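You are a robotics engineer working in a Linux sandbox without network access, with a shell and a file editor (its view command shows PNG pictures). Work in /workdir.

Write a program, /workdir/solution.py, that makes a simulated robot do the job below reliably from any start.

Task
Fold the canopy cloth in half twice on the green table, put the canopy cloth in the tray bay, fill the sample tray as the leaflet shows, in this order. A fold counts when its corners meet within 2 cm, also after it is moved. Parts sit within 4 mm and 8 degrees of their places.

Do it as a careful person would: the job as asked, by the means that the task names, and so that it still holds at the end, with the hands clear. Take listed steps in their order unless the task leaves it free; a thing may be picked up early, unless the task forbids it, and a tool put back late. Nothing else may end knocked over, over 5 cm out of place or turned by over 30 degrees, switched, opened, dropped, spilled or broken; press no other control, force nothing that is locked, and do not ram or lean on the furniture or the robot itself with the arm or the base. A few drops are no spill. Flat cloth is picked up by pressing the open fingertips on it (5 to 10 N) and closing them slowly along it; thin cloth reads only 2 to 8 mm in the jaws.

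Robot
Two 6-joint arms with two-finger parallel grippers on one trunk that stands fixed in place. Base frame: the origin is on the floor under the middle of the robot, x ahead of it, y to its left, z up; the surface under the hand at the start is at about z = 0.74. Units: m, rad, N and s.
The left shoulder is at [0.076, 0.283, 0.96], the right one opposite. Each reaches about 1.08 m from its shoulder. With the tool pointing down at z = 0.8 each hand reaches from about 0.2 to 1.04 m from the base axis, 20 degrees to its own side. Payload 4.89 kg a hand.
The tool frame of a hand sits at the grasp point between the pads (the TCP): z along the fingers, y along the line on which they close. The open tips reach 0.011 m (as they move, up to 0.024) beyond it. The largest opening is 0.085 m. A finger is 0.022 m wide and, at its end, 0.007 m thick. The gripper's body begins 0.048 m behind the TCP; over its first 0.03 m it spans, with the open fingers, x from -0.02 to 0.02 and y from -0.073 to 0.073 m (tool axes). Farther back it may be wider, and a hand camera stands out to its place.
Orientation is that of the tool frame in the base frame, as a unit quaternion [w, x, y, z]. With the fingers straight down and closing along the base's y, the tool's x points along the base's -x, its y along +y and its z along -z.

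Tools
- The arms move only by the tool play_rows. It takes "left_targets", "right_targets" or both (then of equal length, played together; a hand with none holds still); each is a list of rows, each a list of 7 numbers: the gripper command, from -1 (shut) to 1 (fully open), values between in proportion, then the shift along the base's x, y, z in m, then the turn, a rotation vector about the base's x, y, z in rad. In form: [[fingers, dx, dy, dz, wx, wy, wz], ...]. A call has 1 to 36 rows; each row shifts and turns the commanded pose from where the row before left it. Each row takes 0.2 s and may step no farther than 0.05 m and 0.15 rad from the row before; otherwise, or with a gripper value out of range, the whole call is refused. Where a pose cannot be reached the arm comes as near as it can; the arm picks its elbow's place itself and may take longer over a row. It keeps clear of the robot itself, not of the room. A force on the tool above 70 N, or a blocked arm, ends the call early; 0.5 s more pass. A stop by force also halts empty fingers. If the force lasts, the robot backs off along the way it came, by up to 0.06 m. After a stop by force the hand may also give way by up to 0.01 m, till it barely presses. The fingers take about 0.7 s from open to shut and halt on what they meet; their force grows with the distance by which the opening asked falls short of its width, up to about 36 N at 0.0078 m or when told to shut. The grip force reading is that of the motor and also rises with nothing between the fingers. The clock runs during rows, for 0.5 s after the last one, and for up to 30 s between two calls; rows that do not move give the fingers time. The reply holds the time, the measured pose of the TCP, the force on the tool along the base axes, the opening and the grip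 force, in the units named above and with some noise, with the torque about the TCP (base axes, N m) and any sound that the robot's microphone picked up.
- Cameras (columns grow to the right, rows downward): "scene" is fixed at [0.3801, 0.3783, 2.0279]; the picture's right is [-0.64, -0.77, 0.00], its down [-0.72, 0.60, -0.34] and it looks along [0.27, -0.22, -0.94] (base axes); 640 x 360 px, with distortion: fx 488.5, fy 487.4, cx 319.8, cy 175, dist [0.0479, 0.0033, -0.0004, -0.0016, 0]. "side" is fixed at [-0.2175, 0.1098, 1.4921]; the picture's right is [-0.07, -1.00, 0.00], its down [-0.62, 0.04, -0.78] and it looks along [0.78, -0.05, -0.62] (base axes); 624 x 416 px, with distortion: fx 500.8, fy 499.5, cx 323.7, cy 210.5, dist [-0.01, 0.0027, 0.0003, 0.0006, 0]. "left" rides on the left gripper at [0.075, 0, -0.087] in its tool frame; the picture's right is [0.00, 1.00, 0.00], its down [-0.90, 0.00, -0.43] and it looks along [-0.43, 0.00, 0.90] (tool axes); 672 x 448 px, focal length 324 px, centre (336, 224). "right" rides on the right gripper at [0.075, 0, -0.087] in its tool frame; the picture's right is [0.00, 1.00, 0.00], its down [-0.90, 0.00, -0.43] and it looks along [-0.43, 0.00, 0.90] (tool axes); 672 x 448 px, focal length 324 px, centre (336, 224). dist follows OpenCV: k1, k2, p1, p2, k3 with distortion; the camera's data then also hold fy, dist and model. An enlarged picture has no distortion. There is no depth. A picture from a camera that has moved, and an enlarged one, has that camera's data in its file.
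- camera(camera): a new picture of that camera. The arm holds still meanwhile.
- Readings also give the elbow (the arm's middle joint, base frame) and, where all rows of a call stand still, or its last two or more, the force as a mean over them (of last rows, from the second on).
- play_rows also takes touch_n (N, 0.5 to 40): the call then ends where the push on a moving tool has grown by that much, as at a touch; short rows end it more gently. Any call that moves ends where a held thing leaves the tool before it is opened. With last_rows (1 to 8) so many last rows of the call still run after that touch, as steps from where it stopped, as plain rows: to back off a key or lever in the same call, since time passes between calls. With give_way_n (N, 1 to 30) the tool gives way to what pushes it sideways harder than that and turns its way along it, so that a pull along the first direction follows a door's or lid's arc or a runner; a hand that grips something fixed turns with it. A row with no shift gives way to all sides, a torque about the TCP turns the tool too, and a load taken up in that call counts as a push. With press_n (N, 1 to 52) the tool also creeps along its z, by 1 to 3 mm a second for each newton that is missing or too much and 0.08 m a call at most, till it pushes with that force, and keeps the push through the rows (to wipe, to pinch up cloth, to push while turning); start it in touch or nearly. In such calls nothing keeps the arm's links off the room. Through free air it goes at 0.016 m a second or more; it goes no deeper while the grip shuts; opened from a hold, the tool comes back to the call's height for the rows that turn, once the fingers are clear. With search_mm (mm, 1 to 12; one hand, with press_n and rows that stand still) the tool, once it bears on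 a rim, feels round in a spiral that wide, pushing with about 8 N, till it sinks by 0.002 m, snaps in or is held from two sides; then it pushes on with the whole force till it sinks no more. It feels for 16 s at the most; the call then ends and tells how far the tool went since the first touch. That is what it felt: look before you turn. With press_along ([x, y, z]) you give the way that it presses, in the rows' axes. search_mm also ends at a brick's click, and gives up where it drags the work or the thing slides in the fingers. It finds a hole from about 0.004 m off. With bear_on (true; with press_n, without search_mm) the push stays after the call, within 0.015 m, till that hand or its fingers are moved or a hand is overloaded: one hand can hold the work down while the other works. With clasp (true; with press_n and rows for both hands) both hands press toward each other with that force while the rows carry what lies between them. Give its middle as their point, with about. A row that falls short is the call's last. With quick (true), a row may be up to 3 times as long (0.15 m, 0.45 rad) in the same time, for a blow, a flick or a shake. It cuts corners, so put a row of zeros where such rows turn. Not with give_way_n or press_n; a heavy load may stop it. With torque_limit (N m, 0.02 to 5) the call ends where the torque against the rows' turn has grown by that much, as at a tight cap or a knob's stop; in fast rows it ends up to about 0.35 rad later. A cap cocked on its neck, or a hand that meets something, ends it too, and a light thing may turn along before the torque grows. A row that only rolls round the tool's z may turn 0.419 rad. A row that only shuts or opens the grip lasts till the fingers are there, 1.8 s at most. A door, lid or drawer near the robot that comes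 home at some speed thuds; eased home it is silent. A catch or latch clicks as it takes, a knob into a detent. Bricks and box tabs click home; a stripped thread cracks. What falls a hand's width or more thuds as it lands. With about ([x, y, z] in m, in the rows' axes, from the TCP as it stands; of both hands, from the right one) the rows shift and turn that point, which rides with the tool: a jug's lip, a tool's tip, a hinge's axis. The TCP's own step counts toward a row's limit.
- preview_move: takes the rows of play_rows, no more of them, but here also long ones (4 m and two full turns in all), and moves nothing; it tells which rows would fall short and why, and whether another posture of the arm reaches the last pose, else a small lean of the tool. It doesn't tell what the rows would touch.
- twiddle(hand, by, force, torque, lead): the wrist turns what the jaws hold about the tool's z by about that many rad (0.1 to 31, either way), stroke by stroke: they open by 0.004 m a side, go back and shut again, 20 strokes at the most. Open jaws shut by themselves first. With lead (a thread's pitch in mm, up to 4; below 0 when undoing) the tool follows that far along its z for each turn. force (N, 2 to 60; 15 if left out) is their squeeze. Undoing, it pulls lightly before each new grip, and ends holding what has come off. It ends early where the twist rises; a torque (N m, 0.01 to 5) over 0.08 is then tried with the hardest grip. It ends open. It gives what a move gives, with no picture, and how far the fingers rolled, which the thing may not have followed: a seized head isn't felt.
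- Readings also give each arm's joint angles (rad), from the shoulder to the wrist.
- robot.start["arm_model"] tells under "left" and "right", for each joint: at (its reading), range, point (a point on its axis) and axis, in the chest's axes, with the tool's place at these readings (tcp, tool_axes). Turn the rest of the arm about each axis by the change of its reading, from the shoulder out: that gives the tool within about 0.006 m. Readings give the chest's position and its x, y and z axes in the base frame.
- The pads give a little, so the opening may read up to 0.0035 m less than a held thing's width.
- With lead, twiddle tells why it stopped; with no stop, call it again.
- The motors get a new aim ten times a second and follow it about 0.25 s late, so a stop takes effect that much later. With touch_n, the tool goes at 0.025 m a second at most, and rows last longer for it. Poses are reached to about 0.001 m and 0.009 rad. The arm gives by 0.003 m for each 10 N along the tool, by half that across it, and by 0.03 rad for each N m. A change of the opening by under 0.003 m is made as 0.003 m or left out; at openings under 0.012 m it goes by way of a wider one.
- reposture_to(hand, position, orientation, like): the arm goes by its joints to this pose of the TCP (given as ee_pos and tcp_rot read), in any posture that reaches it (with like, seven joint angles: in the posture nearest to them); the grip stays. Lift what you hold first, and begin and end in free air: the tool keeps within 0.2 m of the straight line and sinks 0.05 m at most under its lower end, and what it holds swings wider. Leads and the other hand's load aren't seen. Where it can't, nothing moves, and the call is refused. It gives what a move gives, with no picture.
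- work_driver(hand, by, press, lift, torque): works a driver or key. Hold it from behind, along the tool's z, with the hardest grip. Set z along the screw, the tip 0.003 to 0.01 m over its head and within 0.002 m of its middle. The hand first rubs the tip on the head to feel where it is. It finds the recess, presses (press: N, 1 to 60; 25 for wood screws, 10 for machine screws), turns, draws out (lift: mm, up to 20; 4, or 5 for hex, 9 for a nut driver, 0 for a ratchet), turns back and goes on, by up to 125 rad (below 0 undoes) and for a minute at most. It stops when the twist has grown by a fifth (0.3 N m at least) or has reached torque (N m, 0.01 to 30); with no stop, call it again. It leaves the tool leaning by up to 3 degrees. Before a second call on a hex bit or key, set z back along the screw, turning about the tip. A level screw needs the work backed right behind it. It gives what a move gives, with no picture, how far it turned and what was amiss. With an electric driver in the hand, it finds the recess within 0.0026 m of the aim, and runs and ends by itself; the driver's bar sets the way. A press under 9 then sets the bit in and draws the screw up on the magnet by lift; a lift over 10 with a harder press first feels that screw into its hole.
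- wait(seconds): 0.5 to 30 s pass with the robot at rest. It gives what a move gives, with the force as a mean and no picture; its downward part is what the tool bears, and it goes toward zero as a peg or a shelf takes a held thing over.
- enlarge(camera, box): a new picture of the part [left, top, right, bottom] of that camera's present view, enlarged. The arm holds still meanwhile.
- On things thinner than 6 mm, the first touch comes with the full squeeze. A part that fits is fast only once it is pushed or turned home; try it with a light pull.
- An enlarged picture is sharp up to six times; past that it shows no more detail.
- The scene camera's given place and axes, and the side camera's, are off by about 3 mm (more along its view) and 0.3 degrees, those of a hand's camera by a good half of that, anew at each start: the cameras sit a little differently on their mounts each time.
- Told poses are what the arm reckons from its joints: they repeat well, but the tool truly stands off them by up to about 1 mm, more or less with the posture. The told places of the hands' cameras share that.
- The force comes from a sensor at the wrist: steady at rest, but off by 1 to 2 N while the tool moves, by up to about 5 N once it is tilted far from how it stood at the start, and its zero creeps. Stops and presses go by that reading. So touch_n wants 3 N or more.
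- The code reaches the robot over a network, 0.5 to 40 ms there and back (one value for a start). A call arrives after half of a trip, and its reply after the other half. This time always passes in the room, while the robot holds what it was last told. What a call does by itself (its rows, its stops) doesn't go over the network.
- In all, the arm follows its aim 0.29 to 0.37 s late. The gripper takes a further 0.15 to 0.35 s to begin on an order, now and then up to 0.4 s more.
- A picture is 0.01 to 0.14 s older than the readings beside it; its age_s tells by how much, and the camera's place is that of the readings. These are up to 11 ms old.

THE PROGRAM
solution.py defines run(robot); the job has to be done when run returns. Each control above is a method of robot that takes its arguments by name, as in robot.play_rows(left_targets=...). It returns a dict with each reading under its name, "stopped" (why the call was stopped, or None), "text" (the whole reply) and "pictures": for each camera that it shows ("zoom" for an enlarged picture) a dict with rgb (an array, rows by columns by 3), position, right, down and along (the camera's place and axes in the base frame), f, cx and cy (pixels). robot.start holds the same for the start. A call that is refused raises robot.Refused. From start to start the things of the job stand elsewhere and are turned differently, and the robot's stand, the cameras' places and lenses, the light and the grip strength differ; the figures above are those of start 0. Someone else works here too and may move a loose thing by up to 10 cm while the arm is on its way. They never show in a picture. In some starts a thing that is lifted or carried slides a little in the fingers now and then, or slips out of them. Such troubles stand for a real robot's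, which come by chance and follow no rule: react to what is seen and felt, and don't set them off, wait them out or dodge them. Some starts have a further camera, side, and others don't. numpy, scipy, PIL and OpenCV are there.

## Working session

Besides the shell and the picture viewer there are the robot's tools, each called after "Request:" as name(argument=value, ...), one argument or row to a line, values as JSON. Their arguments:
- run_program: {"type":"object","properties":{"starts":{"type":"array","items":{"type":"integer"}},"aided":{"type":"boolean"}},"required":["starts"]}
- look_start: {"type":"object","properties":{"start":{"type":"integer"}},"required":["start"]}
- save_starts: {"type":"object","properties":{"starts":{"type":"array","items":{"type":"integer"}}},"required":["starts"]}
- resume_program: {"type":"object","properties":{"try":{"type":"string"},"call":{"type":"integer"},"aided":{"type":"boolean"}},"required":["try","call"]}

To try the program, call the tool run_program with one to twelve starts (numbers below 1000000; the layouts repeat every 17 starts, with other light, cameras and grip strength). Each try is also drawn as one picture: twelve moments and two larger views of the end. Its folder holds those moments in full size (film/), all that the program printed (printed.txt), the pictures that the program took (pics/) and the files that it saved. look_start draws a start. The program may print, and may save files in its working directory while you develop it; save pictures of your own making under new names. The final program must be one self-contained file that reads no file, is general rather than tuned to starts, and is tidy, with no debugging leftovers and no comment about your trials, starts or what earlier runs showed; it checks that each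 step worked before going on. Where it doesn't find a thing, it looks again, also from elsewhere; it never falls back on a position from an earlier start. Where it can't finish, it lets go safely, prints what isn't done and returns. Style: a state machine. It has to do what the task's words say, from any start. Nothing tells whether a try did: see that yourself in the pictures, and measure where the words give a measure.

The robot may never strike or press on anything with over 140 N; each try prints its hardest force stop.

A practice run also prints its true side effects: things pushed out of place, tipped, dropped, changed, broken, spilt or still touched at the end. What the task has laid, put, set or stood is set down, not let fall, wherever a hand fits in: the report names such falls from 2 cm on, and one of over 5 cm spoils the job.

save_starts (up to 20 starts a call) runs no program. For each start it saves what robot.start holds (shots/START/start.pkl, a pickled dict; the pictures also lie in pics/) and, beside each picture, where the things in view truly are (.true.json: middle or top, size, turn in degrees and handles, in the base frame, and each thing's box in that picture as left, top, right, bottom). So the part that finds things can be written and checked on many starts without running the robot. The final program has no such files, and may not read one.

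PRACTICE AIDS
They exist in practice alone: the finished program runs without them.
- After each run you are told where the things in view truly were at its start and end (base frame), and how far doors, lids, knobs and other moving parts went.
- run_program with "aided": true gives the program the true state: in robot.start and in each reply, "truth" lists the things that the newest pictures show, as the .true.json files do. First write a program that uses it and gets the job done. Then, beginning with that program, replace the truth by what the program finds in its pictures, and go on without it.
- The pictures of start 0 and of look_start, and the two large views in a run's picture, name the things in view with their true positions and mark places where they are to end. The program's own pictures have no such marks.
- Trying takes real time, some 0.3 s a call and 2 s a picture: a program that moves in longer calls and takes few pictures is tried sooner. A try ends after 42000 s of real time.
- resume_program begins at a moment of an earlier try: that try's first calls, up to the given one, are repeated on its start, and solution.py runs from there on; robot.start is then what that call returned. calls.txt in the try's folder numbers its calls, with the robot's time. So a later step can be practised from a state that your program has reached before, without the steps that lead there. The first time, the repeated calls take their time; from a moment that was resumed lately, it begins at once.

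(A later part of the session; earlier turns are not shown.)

```bash
cd /workdir && cat src/b_scene.py src/c_sheet.py
```

```text
# ---------------------------------------------------------------- seeing the table and the tray

TABLE_HEIGHT = 0.74
TABLE = np.array([1.2, 0.68])
FRONT = -TABLE[1] / 2
TRAY = np.array([0.212, 0.37])
RIM, PLATE, FLOOR = 0.024, 0.018, 0.005
BAY = np.array([0.0, 0.092])
BAY_SIZE = np.array([0.2, 0.174])
SOCKETS = [(np.array([x, y]), width / 2)
           for y, widths in ((-0.023, (0.041, 0.041)), (-0.083, (0.031, 0.0364)), (-0.143, (0.02, 0.025)))
           for x, width in zip((-0.075, -0.025, 0.025, 0.075), widths + widths[::-1])]


def log_colours(rgb, blur=0.0):
    rgb = rgb.astype(np.float32)
    return np.log((cv2.GaussianBlur(rgb, (0, 0), blur) if blur else rgb) + 4)


def greenness(rgb):
    """About 1 on the table's own colour, 0 on anything else."""
    red, green, blue = log_colours(rgb, 0.7).transpose(2, 0, 1)
    excess = green - np.maximum(red, blue)
    level = np.median(excess[excess > 0.1]) if (excess > 0.1).any() else 1.0
    return np.clip(excess / level, 0, 1).astype(np.float32)


def brightness(rgb):
    return np.sqrt(rgb.astype(np.float32).mean(-1) / 255)


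def locate(grid, layers, reach, yaws):
    """Where, and how turned, stencils fit best on maps; layers are (map, stencil). Gives (score, xy, yaw)."""
    reach = round(reach / grid.step) * grid.step
    points = Grid([-reach] * 2, [reach] * 2, grid.step).points()[..., :2]
    best = (-np.inf, None, 0.0)
    for yaw in yaws:
        score = 0
        for image, stencil in layers:
            weights = stencil(turned(points, -yaw)).astype(np.float32)
            score = score + cv2.filter2D(image.astype(np.float32), -1, weights / np.abs(weights).sum(),
                                         borderType=cv2.BORDER_CONSTANT)
        _, top, _, cell = cv2.minMaxLoc(score)
        if top > best[0]:
            best = (top, grid.place(cell), yaw)
    return best


class Edges:
    """Points on the edges of a thing, in its own frame, with normals toward the brighter side."""

    def __init__(self, points, normals):
        self.points, self.normals = np.array(points), np.array(normals)

    @staticmethod
    def line(start, end, z, count):
        """A straight edge that is brighter on its left."""
        normal = at(left_of(unit(np.subtract(end, start))), 0)
        return Edges(np.linspace(at(start, z), at(end, z), count), [normal] * count)

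    @staticmethod
    def ring(centre, radius, z, count=24):
        normals = np.array([at(toward(angle), 0) for angle in np.arange(count) * 2 * np.pi / count])
        return Edges(at(centre, z) + radius * normals, normals)

    @staticmethod
    def joined(pieces):
        return Edges(np.vstack([e.points for e in pieces]), np.vstack([e.normals for e in pieces]))

    def find(self, view, image, frame, reach, least):
        """The edges that the picture shows within reach of where the frame has them, with their pixels."""
        steps = np.linspace(-reach, reach, 41)
        probes = frame.to_base(self.points[:, None] + steps[:, None] * self.normals[:, None])
        pixel_step = np.median(np.linalg.norm(np.diff(view.pixel(probes), axis=1), axis=-1))
        blur = max(1.0, 1.0 / pixel_step)
        slope = ndimage.gaussian_filter1d(view.sample(probes, image), blur, axis=1, order=1, mode="nearest")
        if image.ndim == 3:
            slope = np.linalg.norm(slope, axis=-1)
        rows, peak = np.arange(len(slope)), slope[:, 1:-1].argmax(1) + 1
        before, top, after = (slope[rows, peak + k] for k in (-1, 0, 1))
        good = view.shows(probes).all(1) & (top * blur * 2.5 > least) & (top > np.maximum(before, after))
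        shift = np.clip((after - before) / np.maximum(2 * (2 * top - before - after), 1e-9), -1, 1)
        spots = self.points + (steps[peak] + shift * (steps[1] - steps[0]))[:, None] * self.normals
        return Edges(self.points[good], self.normals[good]), view.pixel(frame.to_base(spots[good]))

    def misfit(self, view, pixels, frame):
        heights = frame.origin[2] + self.points[:, 2:]
        return ((frame.from_base(view.ground(pixels, heights)) - self.points) * self.normals).sum(1)


def align(frame, view, layers, reaches, tolerance, turning=True):
    """Fits the frame to edges; layers are (edges, image, least step). Gives it with the number that fit."""
    misfit, free = np.array([]), np.array([1, 1, turning])
    for reach in reaches:
        found = [edges.find(view, image, frame, reach, least) for edges, image, least in layers]
        edges, pixels = Edges.joined([e for e, _ in found]), np.vstack([p for _, p in found])
        if len(pixels) < 10:
            return frame, 0
        fit = optimize.least_squares(
            lambda v: np.append(edges.misfit(view, pixels, frame.nudged(*v * free)), 0.02 * v * [1, 1, 0.1]),
            np.zeros(3), loss="cauchy", f_scale=max(tolerance / 2, reach / 8))
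        frame, misfit = frame.nudged(*fit.x * free), fit.fun[:-3]
    return frame, int((np.abs(misfit) < tolerance).sum())


def find_table(views):
    """The frame at the middle of the table's top, y away from the robot, or None."""
    grid = Grid([-0.4, -1.2], [2.0, 1.2], 0.008)
    points = grid.points(TABLE_HEIGHT)
    evidence = sum(view.shows(points) * np.where(view.sample(points, greenness(view.rgb)) > 0.5, 1.0, -0.4)
                   for view in views)
    layers = [(evidence, lambda p: inside(p, TABLE))]
    _, _, yaw = locate(grid, layers, 0.7, np.radians(np.arange(0, 180, 3)))
    score, xy, yaw = locate(grid, layers, 0.7, yaw + np.radians(np.arange(-2, 2.1, 0.5)))
    if score < 0.15:
        return None
    return Frame(at(xy, TABLE_HEIGHT), wrap(yaw + np.pi * (xy @ left_of(toward(yaw)) < 0)))


def table_error(view):
    """How the table's edges lie off the view's frame, or None if too little of them is seen."""
    x, y = TABLE / 2
    corners = [(-x, y), (-x, -y), (x, -y), (x, y)]
    edges = Edges.joined([Edges.line(a, b, 0.0, int(norm(np.subtract(a, b)) * 100)) for a, b in zip(corners, corners[1:])])
    hidden_side = ((view.eye - edges.points) * edges.normals).sum(1) > -0.02
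    edges = Edges(edges.points[hidden_side], edges.normals[hidden_side])
    frame, count = align(Frame([0, 0, 0], 0), view, [(edges, greenness(view.rgb), 0.3)], (0.025, 0.01), 0.002)
    return frame if count >= 25 else None


def front_edge(view, x):
    """The y of the table's front edge at x, as a view from over the table shows it, or None."""
    edges = Edges.line((x - 0.2, FRONT), (x + 0.2, FRONT), 0.0, 60)
    frame, count = align(Frame([0, 0, 0], 0), view, [(edges, greenness(view.rgb), 0.3)], (0.018, 0.006), 0.0015)
    return float(frame.to_base([x, FRONT, 0.0])[1]) if count >= 15 else None


class Leaflet(Block):
    """The leaflet: a board that leans back from its foot. The frame is at the middle of that foot."""

    WIDTH, DEPTH, HEIGHT, SLANT = 0.42, 0.195, 0.267, 0.55

    def __init__(self, frame):
        super().__init__(frame.to_base([0, self.DEPTH / 2, 0]), (self.WIDTH, self.DEPTH), self.HEIGHT, frame.yaw)
        self.frame = frame

    def points(self):
        side = [(0, 0), (self.SLANT * self.HEIGHT, self.HEIGHT), (self.DEPTH, 0)]
        return self.frame.to_base([(x, y, z) for x in (-self.WIDTH / 2, self.WIDTH / 2) for y, z in side])

    def gap(self, points):
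        x, y, z = np.moveaxis(self.frame.from_base(points), -1, 0)
        aside = np.abs(x) - self.WIDTH / 2
        off = np.max([(self.SLANT * z - y) / np.hypot(1, self.SLANT), z - self.HEIGHT, y - self.DEPTH], 0)
        return np.hypot(np.maximum(aside, 0), np.maximum(off, 0)) + np.minimum(np.maximum(aside, off), 0)

    @staticmethod
    def search(view):
        """The leaflet as this picture shows it, or None."""
        grid = Grid(-TABLE / 2, TABLE / 2, 0.004)
        points = grid.points()
        green = view.shows(points) * (2 * view.sample(points, greenness(view.rgb)) - 1)

        def foot(p):
            board = inside(p, (Leaflet.WIDTH, 0.04), (0, 0.02))
            return 3.0 * (inside(p, (Leaflet.WIDTH + 0.05, 0.056), (0, 0.012)) & ~board) - board

        _, xy, yaw = locate(grid, [(green, foot)], 0.26, np.radians(np.arange(-16, 17, 2)))
        x, z = Leaflet.WIDTH / 2, np.linspace(0.005, 0.11, 25)
        sides = [Edges(np.column_stack([np.full_like(z, side * x), Leaflet.SLANT * z, z]), [(side, 0, 0)] * len(z))
                 for side in (-1, 1)]
        edges = Edges.joined(sides + [Edges.line((x, 0), (-x, 0), 0.0, 40)])
        frame, count = align(Frame(at(xy, 0), yaw), view, [(edges, greenness(view.rgb), 0.3)], (0.015, 0.005), 0.002)
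        return Leaflet(frame) if count >= 30 else None


class Tray:
    """Where the sample tray lies, and which of its sockets are still open."""

    def __init__(self):
        self.frame = None
        self.open = set(range(len(SOCKETS)))
        self.table_colour = np.log([105.0, 140.0, 100.0])

    def place(self, xy, z=0.0):
        return self.frame.to_base(at(xy, z))

    def block(self):
        return Block(self.frame.origin, TRAY, RIM, self.frame.yaw)

    def plate_edges(self):
        label = [(-0.0483, -0.165), (-0.0483, -0.1768), (0.0483, -0.1768), (0.0483, -0.165)]
        return Edges.joined([Edges.ring(*SOCKETS[k], PLATE) for k in self.open]
                            + [Edges.line((0.09, 0.0034), (-0.09, 0.0034), PLATE, 36)]
                            + [Edges.line(a, b, PLATE, 8) for a, b in zip(label, label[1:] + label[:1])])

    def rim_edges(self, view):
        x, y = TRAY / 2
        sides = []
        for start, end in (((-x, 0.01 - y), (-x, y - 0.01)), ((x, y - 0.01), (x, 0.01 - y)),
                           ((x - 0.01, -y), (0.01 - x, -y))):
            side = Edges.line(start, end, 0.0, 16)
            if (self.frame.from_base(view.eye) - side.points[0]) @ side.normals[0] < 0:
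                side.points[:, 2] = RIM - 0.001
            sides.append(side)
        return Edges.joined(sides)

    def search(self, view):
        """Looks for the tray all over the table, or near where it was if it has been seen before."""
        grid = Grid(-TABLE / 2 - 0.03, TABLE / 2, 0.004)
        points = grid.points(PLATE)
        seen = view.shows(points)
        green = seen * (2 * view.sample(points, greenness(view.rgb)) - 1)
        light = view.sample(points, brightness(view.rgb))
        detail = seen * np.clip((light - cv2.GaussianBlur(light, (0, 0), 5)) / 0.06, -1, 1)

        def outline(p):
            return 3.0 * (inside(p, TRAY + 0.04) & ~inside(p, TRAY + 0.01)) - inside(p, TRAY)

        def plate(p):
            holes = sum(np.linalg.norm(p - SOCKETS[k][0], axis=-1) < SOCKETS[k][1] for k in self.open)
            return inside(p, (0.2, 0.18), (0, -0.085)) - 2.5 * holes - inside(p, (0.2, 0.03), (0, 0.02))

        known = self.frame
        yaws = known.yaw + np.radians(np.arange(-32, 33, 2)) if known else np.radians(np.arange(-180, 180, 4))
        _, xy, yaw = locate(grid, [(green, outline), (detail, plate)], 0.24, yaws)
        self.frame = Frame(at(xy, 0), yaw)
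        if (not known or norm(self.frame.origin - known.origin) < 0.15) and self.follow(view, (0.01, 0.005, 0.003)):
            return True
        self.frame = known
        return False

    def follow(self, view, reaches, least=30):
        """Refines the tray's place; False if the picture does not show it near where it was."""
        light, green = brightness(view.rgb), greenness(view.rgb)
        plate = self.plate_edges()
        frame, count = align(self.frame, view, [(plate, light, 0.04), (self.rim_edges(view), green, 0.3)], reaches, 0.001)
        if count < max(least, 0.45 * view.shows(frame.to_base(plate.points)).sum()):
            return False
        self.frame = frame
        return True

    def calibrate(self, views):
        """How the camera of these views truly sits on its mount, from how they show the sockets."""
        rings = Edges.joined([Edges.ring(*SOCKETS[k], PLATE) for k in self.open])
        found = [(view, *rings.find(view, brightness(view.rgb), self.frame, 0.003, 0.04))
                 for view in views if self.follow(view, (0.008, 0.004))]
        if len(found) < 3:
            return np.zeros(6)
        spread = np.array([0.002] * 3 + [0.004] * 3 + [0.02, 0.02, 0.05, 0.001])

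        def misfit(v):
            frame = self.frame.nudged(*v[6:])
            return np.concatenate([edges.misfit(view.remounted(v[:6]), pixels, frame) / 0.0015
                                   for view, edges, pixels in found] + [v / spread])

        fit = optimize.least_squares(misfit, np.zeros(10), x_scale=spread, loss="soft_l1")
        self.frame = self.frame.nudged(*fit.x[6:9])
        return fit.x[:6]


# ---------------------------------------------------------------- seeing the cloth

SIDE = 0.28
STRIPE_INSETS = (0.022, 0.033)
STRIPE_WIDTH = 0.012
STRIPE_PITCH = 0.056


def strip_end(view, frame):
    """The frame moved onto the far right corner of the cloth, if the picture shows that near it."""
    edges = Edges.joined([Edges.line((0.0, -0.07), (0.0, -0.01), 0.003, 20), Edges.line((-0.01, 0.0), (-0.12, 0.0), 0.003, 30)])
    found, count = align(frame, view, [(edges, 1 - greenness(view.rgb), 0.3)], (0.025, 0.008), 0.003)
    return found if count >= 32 else frame


class Tip:
    """A point of the cloth's outline, its two edges, and how like one of its own corners it looks."""

    def __init__(self, xy, edges, likeness):
        self.xy, self.edges, self.likeness = xy, edges, likeness
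        self.inward = unit(edges[0] + edges[1])
        self.angle = float(np.arccos(np.clip(edges[0] @ edges[1], -1, 1)))


class Sheet:
    """The cloth as one picture shows it, mapped onto the table."""

    def __init__(self, view, centre, reach, tray, height=0.003):
        self.grid = Grid(np.asarray(centre[:2]) - reach, np.asarray(centre[:2]) + reach, 0.001)
        points = self.grid.points(height)
        self.rgb = view.sample(points)
        self.seen = ndimage.binary_erosion(view.shows(points)) & inside(points, TABLE + [0.0, 0.2])
        self.on_green = (points[..., 1] > FRONT + 0.003) & (tray.block().beside(points) > 0.008)
        red, green, blue = log_colours(self.rgb, 1.0).transpose(2, 0, 1)
        self.stripes = green - blue + 1.5 * (green - red)
        self.mask = self._cut_out(blue - green, blue - red)
        self.area = self.mask.sum() * self.grid.step ** 2
        self.found, self.open = self.area > 0.006, self.area > 0.84 * SIDE ** 2
        if self.found:
            rows, columns = np.nonzero(self.mask)
            self.middle = self.grid.place([columns.mean(), rows.mean()])
            self.whole = not (ndimage.binary_dilation(self.mask, iterations=3) & ~self.seen).any()
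            self.outline = self._trace()
            self.depth = cv2.distanceTransform(self.mask.astype(np.uint8), cv2.DIST_L2, 5) * self.grid.step

    def _cut_out(self, blueness, depth):
        if not self.seen.any():
            return self.seen
        table = self.seen & (blueness < np.percentile(blueness[self.seen], 10) + 0.08)
        blueness, depth = blueness - np.median(blueness[table]), depth - np.median(depth[table])
        sure = self.seen & (blueness > 0.55) & (depth > 0.5)
        likely = (sure | self.seen & self.on_green & (blueness > 0.4) & (depth > 0.22)).astype(np.uint8)
        labels, count = ndimage.label(cv2.morphologyEx(likely, cv2.MORPH_OPEN, np.ones((3, 3), np.uint8)))
        votes = np.bincount(labels[sure], minlength=count + 1)
        votes[0] = 0
        if votes.max() < 200:
            return np.zeros_like(sure)
        return ndimage.binary_fill_holes(labels == votes.argmax())

    def _trace(self):
        """The outline, counter-clockwise, a point to each millimetre."""
        contours, _ = cv2.findContours(self.mask.astype(np.uint8), cv2.RETR_EXTERNAL, cv2.CHAIN_APPROX_NONE)
        line = max(contours, key=len)
        line = line[::1 if cv2.contourArea(line, oriented=True) > 0 else -1, 0].astype(float)
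        line = ndimage.gaussian_filter1d(line, 1.0, axis=0, mode="wrap")
        along = np.concatenate([[0], np.cumsum(np.linalg.norm(np.diff(line, axis=0), axis=1))])
        marks = np.arange(0, along[-1], 1.0)
        return self.grid.place(np.stack([np.interp(marks, along, line[:, k]) for k in (0, 1)], -1))

    def covers(self, xy):
        return self.grid.read(self.mask.astype(np.float32), xy)

    def unmoved(self, view, nearest=FRONT):
        """Whether another picture shows hardly any of the table just within the outline, beyond that y."""
        inward = (np.roll(self.outline, -5, 0) - np.roll(self.outline, 5, 0)) @ [[0, 100], [-100, 0]]
        within = np.column_stack([self.outline + 0.01 * inward, np.full(len(inward), 0.004)])[None]
        seen = view.shows(within) & (self.outline[:, 1] > nearest)
        return (seen & (view.sample(within, greenness(view.rgb)) > 0.6)).sum() <= 0.12 * seen.sum()

    def corners(self):
        """Where four straight lines along its sides meet, counter-clockwise from the near left."""
        box = cv2.boxPoints(cv2.minAreaRect(self.outline.astype(np.float32))).astype(float)
        box = np.array(sorted(box, key=lambda corner: heading(corner - box.mean(0))))
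        for _ in range(2):
            lines = []
            for a, b in zip(box, np.roll(box, -1, 0)):
                along, off = turned(self.outline - a, -heading(b - a)).T
                near = (np.abs(along / norm(b - a) - 0.5) < 0.42) & (off < 0.045)
                if near.sum() < 20:
                    return box
                lines.append(cv2.fitLine(self.outline[near].astype(np.float32), cv2.DIST_L1, 0, 1e-4, 1e-3).ravel())
            normals = np.array([left_of(line[:2]) for line in lines])
            offsets = np.array([normal @ line[2:] for normal, line in zip(normals, lines)])
            box = np.array([np.linalg.lstsq(normals[[k - 1, k]], offsets[[k - 1, k]], rcond=None)[0] for k in range(4)])
        return box

    def sides(self):
        """The lengths of its near, right, far and left sides."""
        corners = self.corners()
        return np.linalg.norm(np.roll(corners, -1, 0) - corners, axis=1)

    def slant(self):
        """How far its sides are turned from those of the table."""
        a, b, c, d = self.corners()
        return heading(b + c - a - d + left_of(a + b - c - d))

    def measures(self, width, depth, slack):
        """Whether it is a rectangle of about this size."""
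        return np.abs(self.sides() - [width, depth, width, depth]).max() < slack and self.area > 0.85 * width * depth

    def _beyond_stripe(self, a, b):
        """How far each point of the outline lies beyond the last stripe along the side from a to b."""
        along, steps = unit(b - a), np.arange(-0.02, 0.11, 0.001)
        marks = np.arange(0.0, norm(b - a), 0.002)
        patch = a + marks[:, None, None] * along + steps[:, None] * left_of(along)
        stripes, within = self.grid.read(self.stripes, patch), self.grid.read(self.depth, patch) > 0.002
        ridges = (stripes[:, 11:-11] - np.maximum(stripes[:, 22:], stripes[:, :-22])) * (within[:, 22:] & within[:, :-22])
        waves = np.maximum(ridges, 0) ** 2 * np.interp(steps[11:-11], [0.04, 0.07], [1.0, 0.3])
        waves = ndimage.gaussian_filter1d(waves @ np.exp(2j * np.pi * (steps[11:-11] - 0.014) / STRIPE_PITCH), 4)
        turns = np.unwrap(np.angle(waves)) / (2 * np.pi)
        line = 0.014 + STRIPE_PITCH * (turns - np.round(np.median(turns)))
        return np.interp((self.outline - a) @ along, marks, line) - (self.outline - a) @ left_of(along)

    def _shortfalls(self):
        """The ways from each point of the outline to where the stripes put the near, right, far and left edges."""
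        corners = self.corners()
        ends = list(zip(corners, np.roll(corners, -1, 0)))
        beyond = [self._beyond_stripe(a, b) for a, b in ends]
        margins = [np.percentile(np.sort(out)[-250:], 75) for out in beyond]

        def doubt(k):
            """How unlikely it is that side k has the narrow margin and the opposite side the wide one."""
            missing = np.subtract(STRIPE_INSETS, [margins[k], margins[k - 2]])
            return np.sqrt(np.abs(missing) * np.where(missing < 0, 3, 1)).sum()

        return np.array([np.outer(np.maximum(STRIPE_INSETS[int(doubt(k) > doubt(k - 2))] - beyond[k], 0), left_of(unit(a - b)))
                         for k, (a, b) in enumerate(ends)])

    def lacks(self, k):
        """(point of the outline, way from it to the flat cloth's outline) at corner k, then along its two edges."""
        corners, ways = self.corners(), self._shortfalls()
        j = np.linalg.norm(ways[k] + ways[k - 1], axis=1).argmin()
        found = [(self.outline[j], ways[k, j] + ways[k - 1, j])]
        for share, (side, end) in itertools.product((0.1, 0.21, 0.32, 0.43), ((k, k - 3), (k - 1, k - 1))):
            j = np.linalg.norm(self.outline - corners[k] - share * (corners[end] - corners[k]), axis=1).argmin()
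            found.append((self.outline[j], ways[side, j]))
        return found

    def flaws(self):
        """How far each corner falls short of that of the cloth laid flat."""
        ways = self._shortfalls()
        return np.linalg.norm(ways + np.roll(ways, 1, 0), axis=-1).min(1)

    def skew(self):
        """By how much the diagonal from the near left corner is longer than the other."""
        a, b, c, d = (self.lacks(k)[0][0] for k in range(4))
        return norm(a - c) - norm(b - d)

    def stripe_offset(self, xy, way, band=0.01):
        """How far from xy, along way, the nearest stripe crosses."""
        steps = np.linspace(-STRIPE_PITCH, STRIPE_PITCH, 113)
        patch = xy + steps[:, None, None] * way + np.linspace(-band, band, 21)[None, :, None] * left_of(way)
        profile = self.grid.read(self.stripes, patch).mean(1) * np.hanning(len(steps))
        return float(np.angle(profile @ np.exp(2j * np.pi * steps / STRIPE_PITCH))) * STRIPE_PITCH / (2 * np.pi)

    def carried_to(self, other, turn):
        """The map of places on this sheet to those on the other, which is it after a slide and about this turn."""
        rows, columns = np.nonzero(self.mask[::6, ::6])
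        spots = self.grid.place(6 * np.column_stack([columns, rows])) - self.middle
        turn = max(turn + np.radians(np.arange(-45, 46, 5)),
                   key=lambda t: other.covers(other.middle + turned(spots, t)).mean() - 0.03 * abs(t - turn))
        return lambda xy: other.middle + turned(xy - self.middle, turn)

    def _angles(self, span):
        back, on = (np.roll(self.outline, k, 0) - self.outline for k in (span, -span))
        return np.arctan2(on[:, 0] * back[:, 1] - on[:, 1] * back[:, 0], (on * back).sum(1)) % (2 * np.pi)

    def tips(self):
        line = self.outline
        angle = np.minimum(self._angles(18), self._angles(45) + 0.1)
        sharpest = (angle == ndimage.minimum_filter1d(angle, 31, mode="wrap")) & (angle < 2.35)
        clear = ndimage.binary_erosion(self.seen, iterations=6).astype(np.float32)
        tips = []
        for k in np.nonzero(sharpest & (self.grid.read(clear, line) > 0.5))[0]:
            edges = [unit(line[(k + sense * 30) % len(line)] - line[(k + sense * 4) % len(line)]) for sense in (1, -1)]
            xy = line[k] - 0.001 * unit(edges[0] + edges[1])
            tips.append(Tip(xy, edges, self._corner_likeness(xy, edges)))
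        return tips

    def _corner_likeness(self, xy, edges):
        """At its own corners, the cloth's first stripes cross at set distances from both edges."""
        steps = np.arange(0.004, 0.047, 0.002)
        patch = xy + steps[:, None, None] * edges[0] + steps[None, :, None] * edges[1]
        inside = self.covers(patch) > 0.5
        if inside.mean() < 0.7:
            return 0.0
        seen = self.grid.read(self.stripes, patch)[inside]
        seen = unit(seen - seen.mean())
        insets = np.arange(0.014, 0.04, 0.0015)
        trust = np.exp(-0.5 * (np.abs(insets[:, None] + 0.001 - STRIPE_INSETS).min(1) / 0.007) ** 2)
        bands = np.clip((STRIPE_WIDTH / 2 - np.abs(steps - insets[:, None])) / 0.005 + 0.5, 0, 1)
        drawn = np.maximum(bands[:, None, :, None], bands[None, :, None, :])[:, :, inside]
        drawn = drawn - drawn.mean(-1, keepdims=True)
        match = drawn @ seen / (np.linalg.norm(drawn, axis=-1) + 1e-9)
        square = np.exp(-0.5 * (np.arcsin(np.clip(edges[0] @ edges[1], -1, 1)) / 0.45) ** 2)
        return float(max((match * trust * trust[:, None]).max(), 0) * square)
```

```bash
cd /workdir && sed -n 1,400p src/d_cloth.py
```

```text
# ---------------------------------------------------------------- handling the cloth

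PINCH = 0.036
DOWN = [0.0, 0.0, -1.0]


class Pinch:
    """A hand's pose on the cloth, which finger stays still (+1, -1 or 0 for neither) and its yaw for laying."""

    def __init__(self, pose, steady=0.0, lay_yaw=None):
        self.pose, self.steady, self.lay_yaw = pose, steady, lay_yaw

    def spot(self):
        return (self.pose.p + finger_length(PINCH) * self.pose.axes[:, 2])[:2]

    def shut(self):
        return self.pose.moved(at(self.steady * PINCH / 2 * left_of(toward(self.pose.yaw)), 0))


class ClothHands:
    """The ways in which the hands take, move and lay the cloth."""

    OPENING = PINCH

    def __init__(self, rig, tray):
        self.rig, self.tray = rig, tray

    def right_edge(self):
        """How far toward the tray the cloth is laid."""
        return min(self.tray.place([-TRAY[0] / 2, y])[0] for y in (-TRAY[1] / 2, TRAY[1] / 2)) - 0.03

    def level(self, hand, xy, yaw, opening=PINCH, shift=0.0):
        """The pose with both fingertips down at xy, from which the hand can shift along its jaws, or None."""
        rig = self.rig
        way = toward(yaw) * np.sign(np.cos(yaw - rig.bearing(hand, at(xy, 0))))
        lean = np.zeros(2)
        for spot in (xy + shift * left_of(toward(yaw)), xy):
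            pose = rig.tipped(hand, at(spot, 0.004), yaw, lean, way, opening, most=0.85 - norm(lean))
            if pose is None:
                return None
            lean = pose.lean
        pose = pose.moved(at(unit(lean) * min(norm(lean), 0.3) * 0.012, 0.009 * np.sin(norm(lean)) - 0.004))
        return pose if rig.room(hand, pose, opening) > 0.002 else None

    def across(self, hand, xy, way):
        """The handiest yaw at which the jaws close along way."""
        bearing = self.rig.bearing(hand, at(xy, 0))
        return bearing + wrap(heading(way) + np.pi / 2 - bearing, np.pi)

    def hover(self, hand, pose, height):
        """The pose over the given one, leaning more if the reach asks for it."""
        tip = pose.p + finger_length(0.0) * pose.axes[:, 2] + height * UP
        return self.rig.tipped(hand, tip, pose.yaw, pose.lean) or pose.backed(height)

    def touch_down(self, poses):
        """Lowers each hand from just over its pose till it touches."""
        for hand, pose in poses.items():
            self.rig.go(hand, pose.moved(-0.008 * UP), touch_n=4)

    def work_jaws(self, grips, start, end, force):
        """Shuts or opens the fingers slowly while they press on the cloth."""
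        rig = self.rig
        openings = [start, *np.linspace(start, end, 1 + round(abs(end - start) / 0.0065)), end, end]
        rows = {}
        for hand, grip in grips.items():
            steady = grip.steady * left_of(toward(rig.pose(hand).yaw))
            rows[hand] = [rig.row(hand, at(steady * (before - after) / 2, 0), jaws=after)
                          for before, after in zip(openings, openings[1:])]
            rig.jaws[hand] = end
        if not rig.play(rows, press_n=force, press_along=DOWN):
            rig.set_jaws({hand: end for hand in grips})

    def approach(self, grips):
        self.rig.move({hand: [self.hover(hand, grip.pose, 0.14)] for hand, grip in grips.items()},
                      jaws={hand: self.OPENING for hand in grips})

    def come_down(self, poses):
        self.rig.move({hand: [pose.moved(0.04 * UP), pose.moved(0.014 * UP)] for hand, pose in poses.items()})
        self.touch_down(poses)

    def hold_down(self, hand):
        self.rig.play({hand: [self.rig.row(hand)] * 3}, press_n=8, press_along=DOWN, bear_on=True)

    def gather(self, grips):
        for hand, grip in grips.items():
            self.work_jaws({hand: grip}, self.OPENING, 0.0, 7.5)

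    def pinch(self, grips):
        """Pinches the cloth up from over it and lifts it a little; unless all hands hold it, they let go again."""
        rig = self.rig
        self.come_down({hand: grip.pose for hand, grip in grips.items()})
        self.gather(grips)
        rig.move({hand: [rig.pose(hand).moved(0.02 * UP)] for hand in grips}, speed=0.1)
        held = self.holding(grips)
        if len(held) < len(grips):
            self.unpinch(held)
            self.leave(grips)
        return len(held) == len(grips)

    def holds(self, hand):
        return self.rig.width(hand) > 0.0006

    def holding(self, grips):
        return {hand: grip for hand, grip in grips.items() if self.holds(hand)}

    def unpinch(self, grips, stroke=False):
        """Sets the pinched cloth down and opens each pinch out again; with stroke, on to the cloth's edge."""
        rig = self.rig
        for hand in grips:
            self.touch_down({hand: rig.pose(hand).moved(-rig.tip(hand)[2] * UP)})
        for hand, grip in grips.items():
            self.work_jaws({hand: grip}, 0.0, PINCH + 0.01, 4)
            outward = -grip.steady * left_of(toward(rig.pose(hand).yaw))
            if stroke and len(grips) > 1 and outward[0] * OUTWARD[hand] > 0.9:
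                rig.go(hand, rig.pose(hand).moved(at(0.032 * outward, 0)), speed=0.04, press_n=3, press_along=DOWN)
                if hand == "left":
                    self.hold_down(hand)

    def rise(self, hands, height):
        self.rig.insist({hand: [self.hover(hand, self.rig.pose(hand), z) for z in (0.03, height)] for hand in hands})

    def leave(self, hands):
        rig = self.rig
        if any(rig.jaws[hand] < 0.018 for hand in hands):
            rig.set_jaws({hand: max(rig.jaws[hand], PINCH) for hand in hands})
        self.rise(hands, 0.12)

    def slide(self, hand, sheet, opening, track):
        """Presses the open fingertips on the cloth's middle and takes it along a track of (xy, turn), if it can."""
        rig = self.rig
        track = [(sheet.middle, 0.0)] + track
        yaws = rig.bearing(hand, at(track[-1][0], 0)) - track[-1][1] / 2 + np.radians(np.arange(-75, 76, 15))

        def footing(k):
            soles = sheet.middle + np.outer([-1, 1], left_of(toward(yaws[k]))) * (opening / 2 + 0.003)
            return min(sheet.grid.read(sheet.depth, soles).min(), 0.025) - 0.001 * abs(k - 5)

        for k in sorted(range(len(yaws)), key=footing, reverse=True):
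            poses = [self.level(hand, xy, yaws[k] + turn, opening) for xy, turn in track]
            if all(poses):
                break
        else:
            return False
        rig.go(hand, self.hover(hand, poses[0], 0.1), poses[0].moved(0.03 * UP), jaws=opening)
        rig.go(hand, poses[0].moved(-0.008 * UP), touch_n=3)
        lift = (rig.pose(hand).p - poses[0].p)[2]
        rig.go(hand, *[pose.moved(lift * UP) for pose in poses[1:]], speed=0.07, turn=0.6, press_n=3, press_along=DOWN)
        self.rise([hand], 0.1)
        return True


class Smoother(ClothHands):
    """Opens and flattens edges and corners that are curled or turned over."""

    def _pat(self, hand, spots, way, travel, floor=0.0):
        """Presses the shut fingertips on these spots, going that far along way as they come down."""
        rig, yaw, poses = self.rig, self.across(hand, spots[0], way), []
        for xy in spots:
            over = rig.tipped(hand, at(xy - travel * way, floor + 0.022), yaw, most=0.8)
            pose = over and rig.tipped(hand, at(xy, floor), yaw, over.lean, most=0.2)
            if pose and min(rig.room(hand, p, without=["tray"] * (floor > 0)) for p in (over, pose)) > 0.002:
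                poses.append((over, pose))
        for k, (over, pose) in enumerate(poses):
            rig.go(hand, self.hover(hand, rig.pose(hand), 0.022) if k else self.hover(hand, over, 0.05), over, jaws=0.0)
            rig.go(hand, pose.moved(0.002 * UP), pose.moved(-0.004 * UP), touch_n=4)
        if poses:
            self.rise([hand], 0.07)

    def _sweep(self, xy, way, first, last, lean, force):
        """One fingertip holds the cloth down at xy while the jaws open along way; a lean lifts the other off it."""
        rig, hand = self.rig, "left"
        yaw = self.across(hand, xy, way)
        steady = -np.sign(way @ left_of(toward(yaw)))
        pose = self.level(hand, xy + first / 2 * way, yaw, first, steady * (first - last) / 2)
        openings = [opening for opening in np.arange(last, first + 0.009, -0.005).round(3)
                    if pose and rig.room(hand, pose.moved(at((opening - first) / 2 * way, 0)), opening) > 0.003]
        if openings:
            pose = Pose(pose.p, yaw, pose.lean + lean * way)
            rig.go(hand, self.hover(hand, pose, 0.05), pose.moved(0.018 * UP), jaws=first)
            self.touch_down({hand: pose})
            self.work_jaws({hand: Pinch(pose, steady)}, first, openings[0], force)
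            self.rise([hand], 0.05)

    @staticmethod
    def _corner(sheet, k):
        """A place on the outline at the corner that a fingertip covers, the way outward and what is lacking."""
        xy, lack = sheet.lacks(k)[0]
        aside = left_of(unit(lack))
        return xy + 0.014 * (unit(sheet.middle - xy) @ aside) * aside, unit(lack), norm(lack)

    def ease_out(self, sheet, k):
        """A corner that lacks little has mostly a pleat; one that lacks much is turned over."""
        if sheet.flaws()[k] < 0.014:
            self.stretch_out(sheet, k, PINCH)
        else:
            self.brush_out(sheet, k)

    def stretch_out(self, sheet, k, span=0.05):
        """Draws a pleat at the corner out."""
        xy, way, _ = self._corner(sheet, k)
        self._sweep(xy - (0.011 + span) * way, way, span, span + 0.02, 0.0, 10)

    def pat_out(self, sheet, k):
        """Flattens a corner that is curled up."""
        xy, way, lack = self._corner(sheet, k)
        self._pat("left", [xy - 0.015 * way, xy + (lack - 0.006) * way], way, 0.012)

    def brush_out(self, sheet, k):
        """Opens a corner that is turned over on top, and its edges."""
        hems = [(xy, unit(lack), norm(lack)) for xy, lack in sheet.lacks(k)[1:] if norm(lack) > 0.009]
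        for xy, way, lack in [self._corner(sheet, k)] + hems:
            length = max(2 * lack + 0.036, 0.068)
            self._sweep(xy + (lack - length) * way, way, 0.013, min(length, 0.08), 0.04, 7)

    def square_up(self, sheet):
        """Draws the cloth out along its shorter diagonal."""
        rig, skew = self.rig, sheet.skew()
        ends = sheet.corners()[[3, 1] if skew > 0 else [0, 2]]
        way = unit(ends[0] - ends[1])
        spots = {hand: xy + 0.06 * OUTWARD[hand] * way for hand, xy in zip(HANDS, ends)}
        poses = {hand: self.level(hand, xy, rig.bearing(hand, at(xy, 0))) for hand, xy in spots.items()}
        if all(poses.values()) and rig.apart(poses, PINCH) > 0.015:
            self.approach({hand: Pinch(pose) for hand, pose in poses.items()})
            self.come_down(poses)
            self.hold_down("right")
            pull = min(abs(skew) + 0.003, 0.022) * way
            rig.go("left", rig.pose("left").moved(at(pull, 0)), speed=0.012, press_n=5, press_along=DOWN)
            self.leave(HANDS)

    def pat_packet(self, hand, sheet, k, floor=0.0):
        """Flattens the end of the packet that was turned over, toward its free corners at k."""
        corners, room = sheet.corners(), BAY_SIZE / 2 - 0.018
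        along = unit(corners[k + 1] - corners[k])
        spots = corners[k] + turned([(0.065, 0.012), (0.038, 0.012), (0.02, 0.028), (0.008, 0.008)], heading(along))
        if floor:
            spots = [np.clip(self.tray.frame.from_base(at(xy, 0))[:2], BAY - room, BAY + room) for xy in spots]
            spots = [self.tray.place(xy)[:2] for xy in spots]
        self._pat(hand, spots, -left_of(along), 0.008, floor)


class Spreader(ClothHands):
    """Opens the cloth out: both hands take the two likeliest corners, draw it taut and lay it."""

    FAR_EDGE = -0.03
    YAWS = ((90, 270), (180,))
    LIFT = [(-0.12, 0.32), (-0.22, 0.32)]

    def __init__(self, rig, tray):
        super().__init__(rig, tray)
        self.forget()

    def forget(self):
        self.known, self.taken = [], []
        self.laid, self.slid, self.stalled = False, None, False
        self.slides = self.misses = 0

    def unfold(self, sheet):
        """Starts anew on a cloth that lies folded along its near side."""
        self.forget()
        corners = sheet.corners()
        self.taken, self.known = list(corners[:2]), [(xy, 1.0) for xy in corners[2:]]

    def advance(self, sheet):
        """One step toward a flat cloth; gives the place where the cloth then lies."""
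        if self.tray.block().beside(sheet.middle) < 0.03:
            return self.fetch(sheet)
        self._recall(sheet)
        pairs = self._pairs(sheet)
        for merit, a, b in pairs:
            if merit < pairs[0][0] - (0.15, 0.5, 9.0)[min(self.slides, 2)]:
                break
            grips = self._grips(sheet, a, b)
            if grips:
                self.stalled = sheet.open
                return self._take(grips, dict(zip(HANDS, (a, b))))
        if pairs and self.slides < 2 and self._arrange(sheet, *pairs[0][1:]):
            return self.rig.tip("left")[:2]
        for tip in sorted(sheet.tips(), key=lambda t: -self._worth(t) - 3 * norm(t.xy - sheet.middle)):
            grip = self._grip("left", sheet, tip, 0.0)
            if grip:
                return self._take({"left": grip}, {"left": tip})
        return self.fetch(sheet)

    def _recall(self, sheet):
        """Brings what is known of the corners up to date: what trails behind a lay is nearly always one."""
        if self.slid:
            follow = self.slid[0].carried_to(sheet, self.slid[1])
            self.known = [(follow(xy), value) for xy, value in self.known]
            self.taken = [follow(xy) for xy in self.taken]
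        if self.laid:
            free = [tip.xy for tip in sheet.tips() if all(norm(tip.xy - xy) > 0.09 for xy in self.taken)]
            if free:
                tail = max(free, key=lambda xy: min(norm(xy - held) for held in self.taken))
                depth = self.FAR_EDGE - tail[1]
                self.known += [(xy, 0.85 if xy is tail else 0.3 + 0.45 * ((self.FAR_EDGE - xy[1]) / depth) ** 4)
                               for xy in free if xy is tail or xy[1] < self.FAR_EDGE - 0.6 * depth]
        self.slid, self.laid = None, False

    def _worth(self, tip):
        """How likely the tip is one of the cloth's own corners."""
        near = [(norm(xy - tip.xy), value) for xy, value in self.known if norm(xy - tip.xy) < 0.045]
        prior = min(near)[1] if near else np.interp(tip.angle, [0.9, 1.7, 2.3], [0.4, 0.15, 0.0])
        return float(max(prior, np.interp(tip.likeness, [0.4, 0.8], [0, 1]))) + 0.15 * tip.likeness

    def _pairs(self, sheet):
        """(merit, left tip, right tip), the best first."""
        found = []
        tips = sheet.tips()
        for a in tips:
            for b in tips:
                line = b.xy - a.xy
                aside = unit(left_of(line)) @ (a.xy - sheet.middle)
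                if norm(line) < 0.15 or aside < -0.015:
                    continue
                diagonal = norm(line) > np.interp(aside, [0.0, 0.03, 0.06], [0.2, 0.265, SIDE + 0.007])
                merit = self._worth(a) + self._worth(b) + 3 * min(norm(line), 0.26) - 0.06 * abs(heading(line))
                merit -= 0.7 * diagonal
                if self.taken and all(min(norm(tip.xy - xy) for xy in self.taken) < 0.05 for tip in (a, b)):
                    merit -= 0.1 if sheet.open and not self.stalled else 0.9
                found.append((merit, a, b))
        return sorted(found, key=lambda pair: -pair[0])

    def _lay_spot(self, hand, yaw):
        """Where the hand lays its corner down when it stands at this yaw."""
        slant = abs(np.sin(yaw))
        x = self.right_edge() - np.interp(slant, [0.0, 0.7, 1.0], [0.025, 0.04, 0.07])
        y = self.FAR_EDGE - np.interp(slant, [0.0, 0.7, 1.0], [0.032, 0.028, 0.012])
        return np.array([x - 0.19 * (hand == "left"), y])

    def _lay_yaws(self, hand):
        """Jaws along the held edge leave it smoothest; they turn from there only as the reach asks for it."""
        for yaws in self.YAWS:
            good = [yaw for yaw in np.radians(yaws) if self.level(hand, self._lay_spot(hand, yaw), yaw)]
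            if good:
                return good
        return []

    def _grip(self, hand, sheet, tip, slant):
        """The pinch nearest to the tip that has both fingertips on the cloth, or None."""
        spots = Grid(tip.xy - 0.06, tip.xy + 0.06, 0.002).points()[..., :2].reshape(-1, 2)
        turn = slant + wrap(heading(tip.inward) - heading([-OUTWARD[hand], -1.0]) - slant)
        options = []
        for lay_yaw in self._lay_yaws(hand):
            for skew in np.radians([0, -15, 15, -30, 30, -45, 45]):
                yaw = lay_yaw + turn + skew
                soles = turned([(u, side * (PINCH / 2 + v)) for u in (-0.006, 0.006) for v in (0.0015, 0.0055)
                                for side in (-1, 1)], yaw)
                good = spots[sheet.grid.read(sheet.depth, spots[:, None] + soles).min(1) >= 0.0035 + 0.004 * self.misses]
                roll = wrap(lay_yaw - self.rig.bearing(hand, at(self._lay_spot(hand, lay_yaw), 0))) + turn + skew
                if len(good) and abs(roll) < Rig.ROLL:
                    xy = good[np.linalg.norm(good - tip.xy, axis=1).argmin()]
                    cost = norm(xy - tip.xy) + 0.02 * abs(skew) * tip.likeness + 0.002 * abs(roll)
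                    options.append((cost, xy, yaw, lay_yaw))
        for _, xy, yaw, lay_yaw in sorted(options, key=lambda option: option[0]):
            steady = np.sign((xy - tip.xy) @ left_of(toward(yaw)))
            pose = self.level(hand, xy, yaw, shift=steady * PINCH / 2)
            if pose and xy[1] > FRONT + 0.02:
                return Pinch(pose, steady, lay_yaw)
        return None

    def _grips(self, sheet, a, b):
        slant = heading(b.xy - a.xy)
        if abs(slant) > 1.1:
            return None
        grips = {hand: self._grip(hand, sheet, tip, slant) for hand, tip in zip(HANDS, (a, b))}
        return grips if all(grips.values()) and self._gap(grips) > 0.015 else None

    def _gap(self, grips):
        """The least gap between the arms, from these pinches till the cloth hangs before the robot."""
        rig = self.rig
        shut = {hand: grip.shut() for hand, grip in grips.items()}
        ends = self._paths(grips, self._slack_span(shut), self.LIFT)
        ways = {hand: [rig.unwound(hand, pose) for pose in (self.hover(hand, shut[hand], 0.14), ends[hand][0])] for hand in grips}
        return min(rig.apart({hand: grip.pose for hand, grip in grips.items()}, PINCH), rig.apart(shut),
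                   *(rig.apart({hand: a.blend(b, s) for hand, (a, b) in ways.items()}) for s in np.linspace(0, 1, 6)))

    @staticmethod
    def _slack_span(poses):
        tips = [pose.p + finger_length(0.0) * pose.axes[:, 2] for pose in poses.values()]
        return max(norm(tips[0] - tips[-1]) - 0.01, 0.145)

    def _arrange(self, sheet, a, b):
        """Slides the cloth so that these tips lie where the hands can take them."""
        outline, edge = sheet.outline[::5] - sheet.middle, self.right_edge()

        def excess(turn):
            return turned(outline, turn)[:, 0].max() - turned(b.xy - sheet.middle, turn)[0]

        square = -heading(b.xy - a.xy)
        turn = min(square - np.radians([0, 15, 30]), key=lambda t: excess(t) + 0.03 * abs(t - square))
        ends = turned([a.xy - sheet.middle, b.xy - sheet.middle], turn)
        goal = np.array([edge - min(max(excess(turn) - 0.02, 0), 0.02) - ends[1, 0],
                         min(self.FAR_EDGE - ends[:, 1].max(), -0.1)])
        track = []
        for share in np.linspace(0, 1, 9)[1:]:
            xy = sheet.middle + min(2 * share, 1) * (goal - sheet.middle)
            if share < 1:
                xy -= np.maximum(xy + turned(outline, share * turn).max(0) - [edge + 0.02, 0.07], 0)
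```

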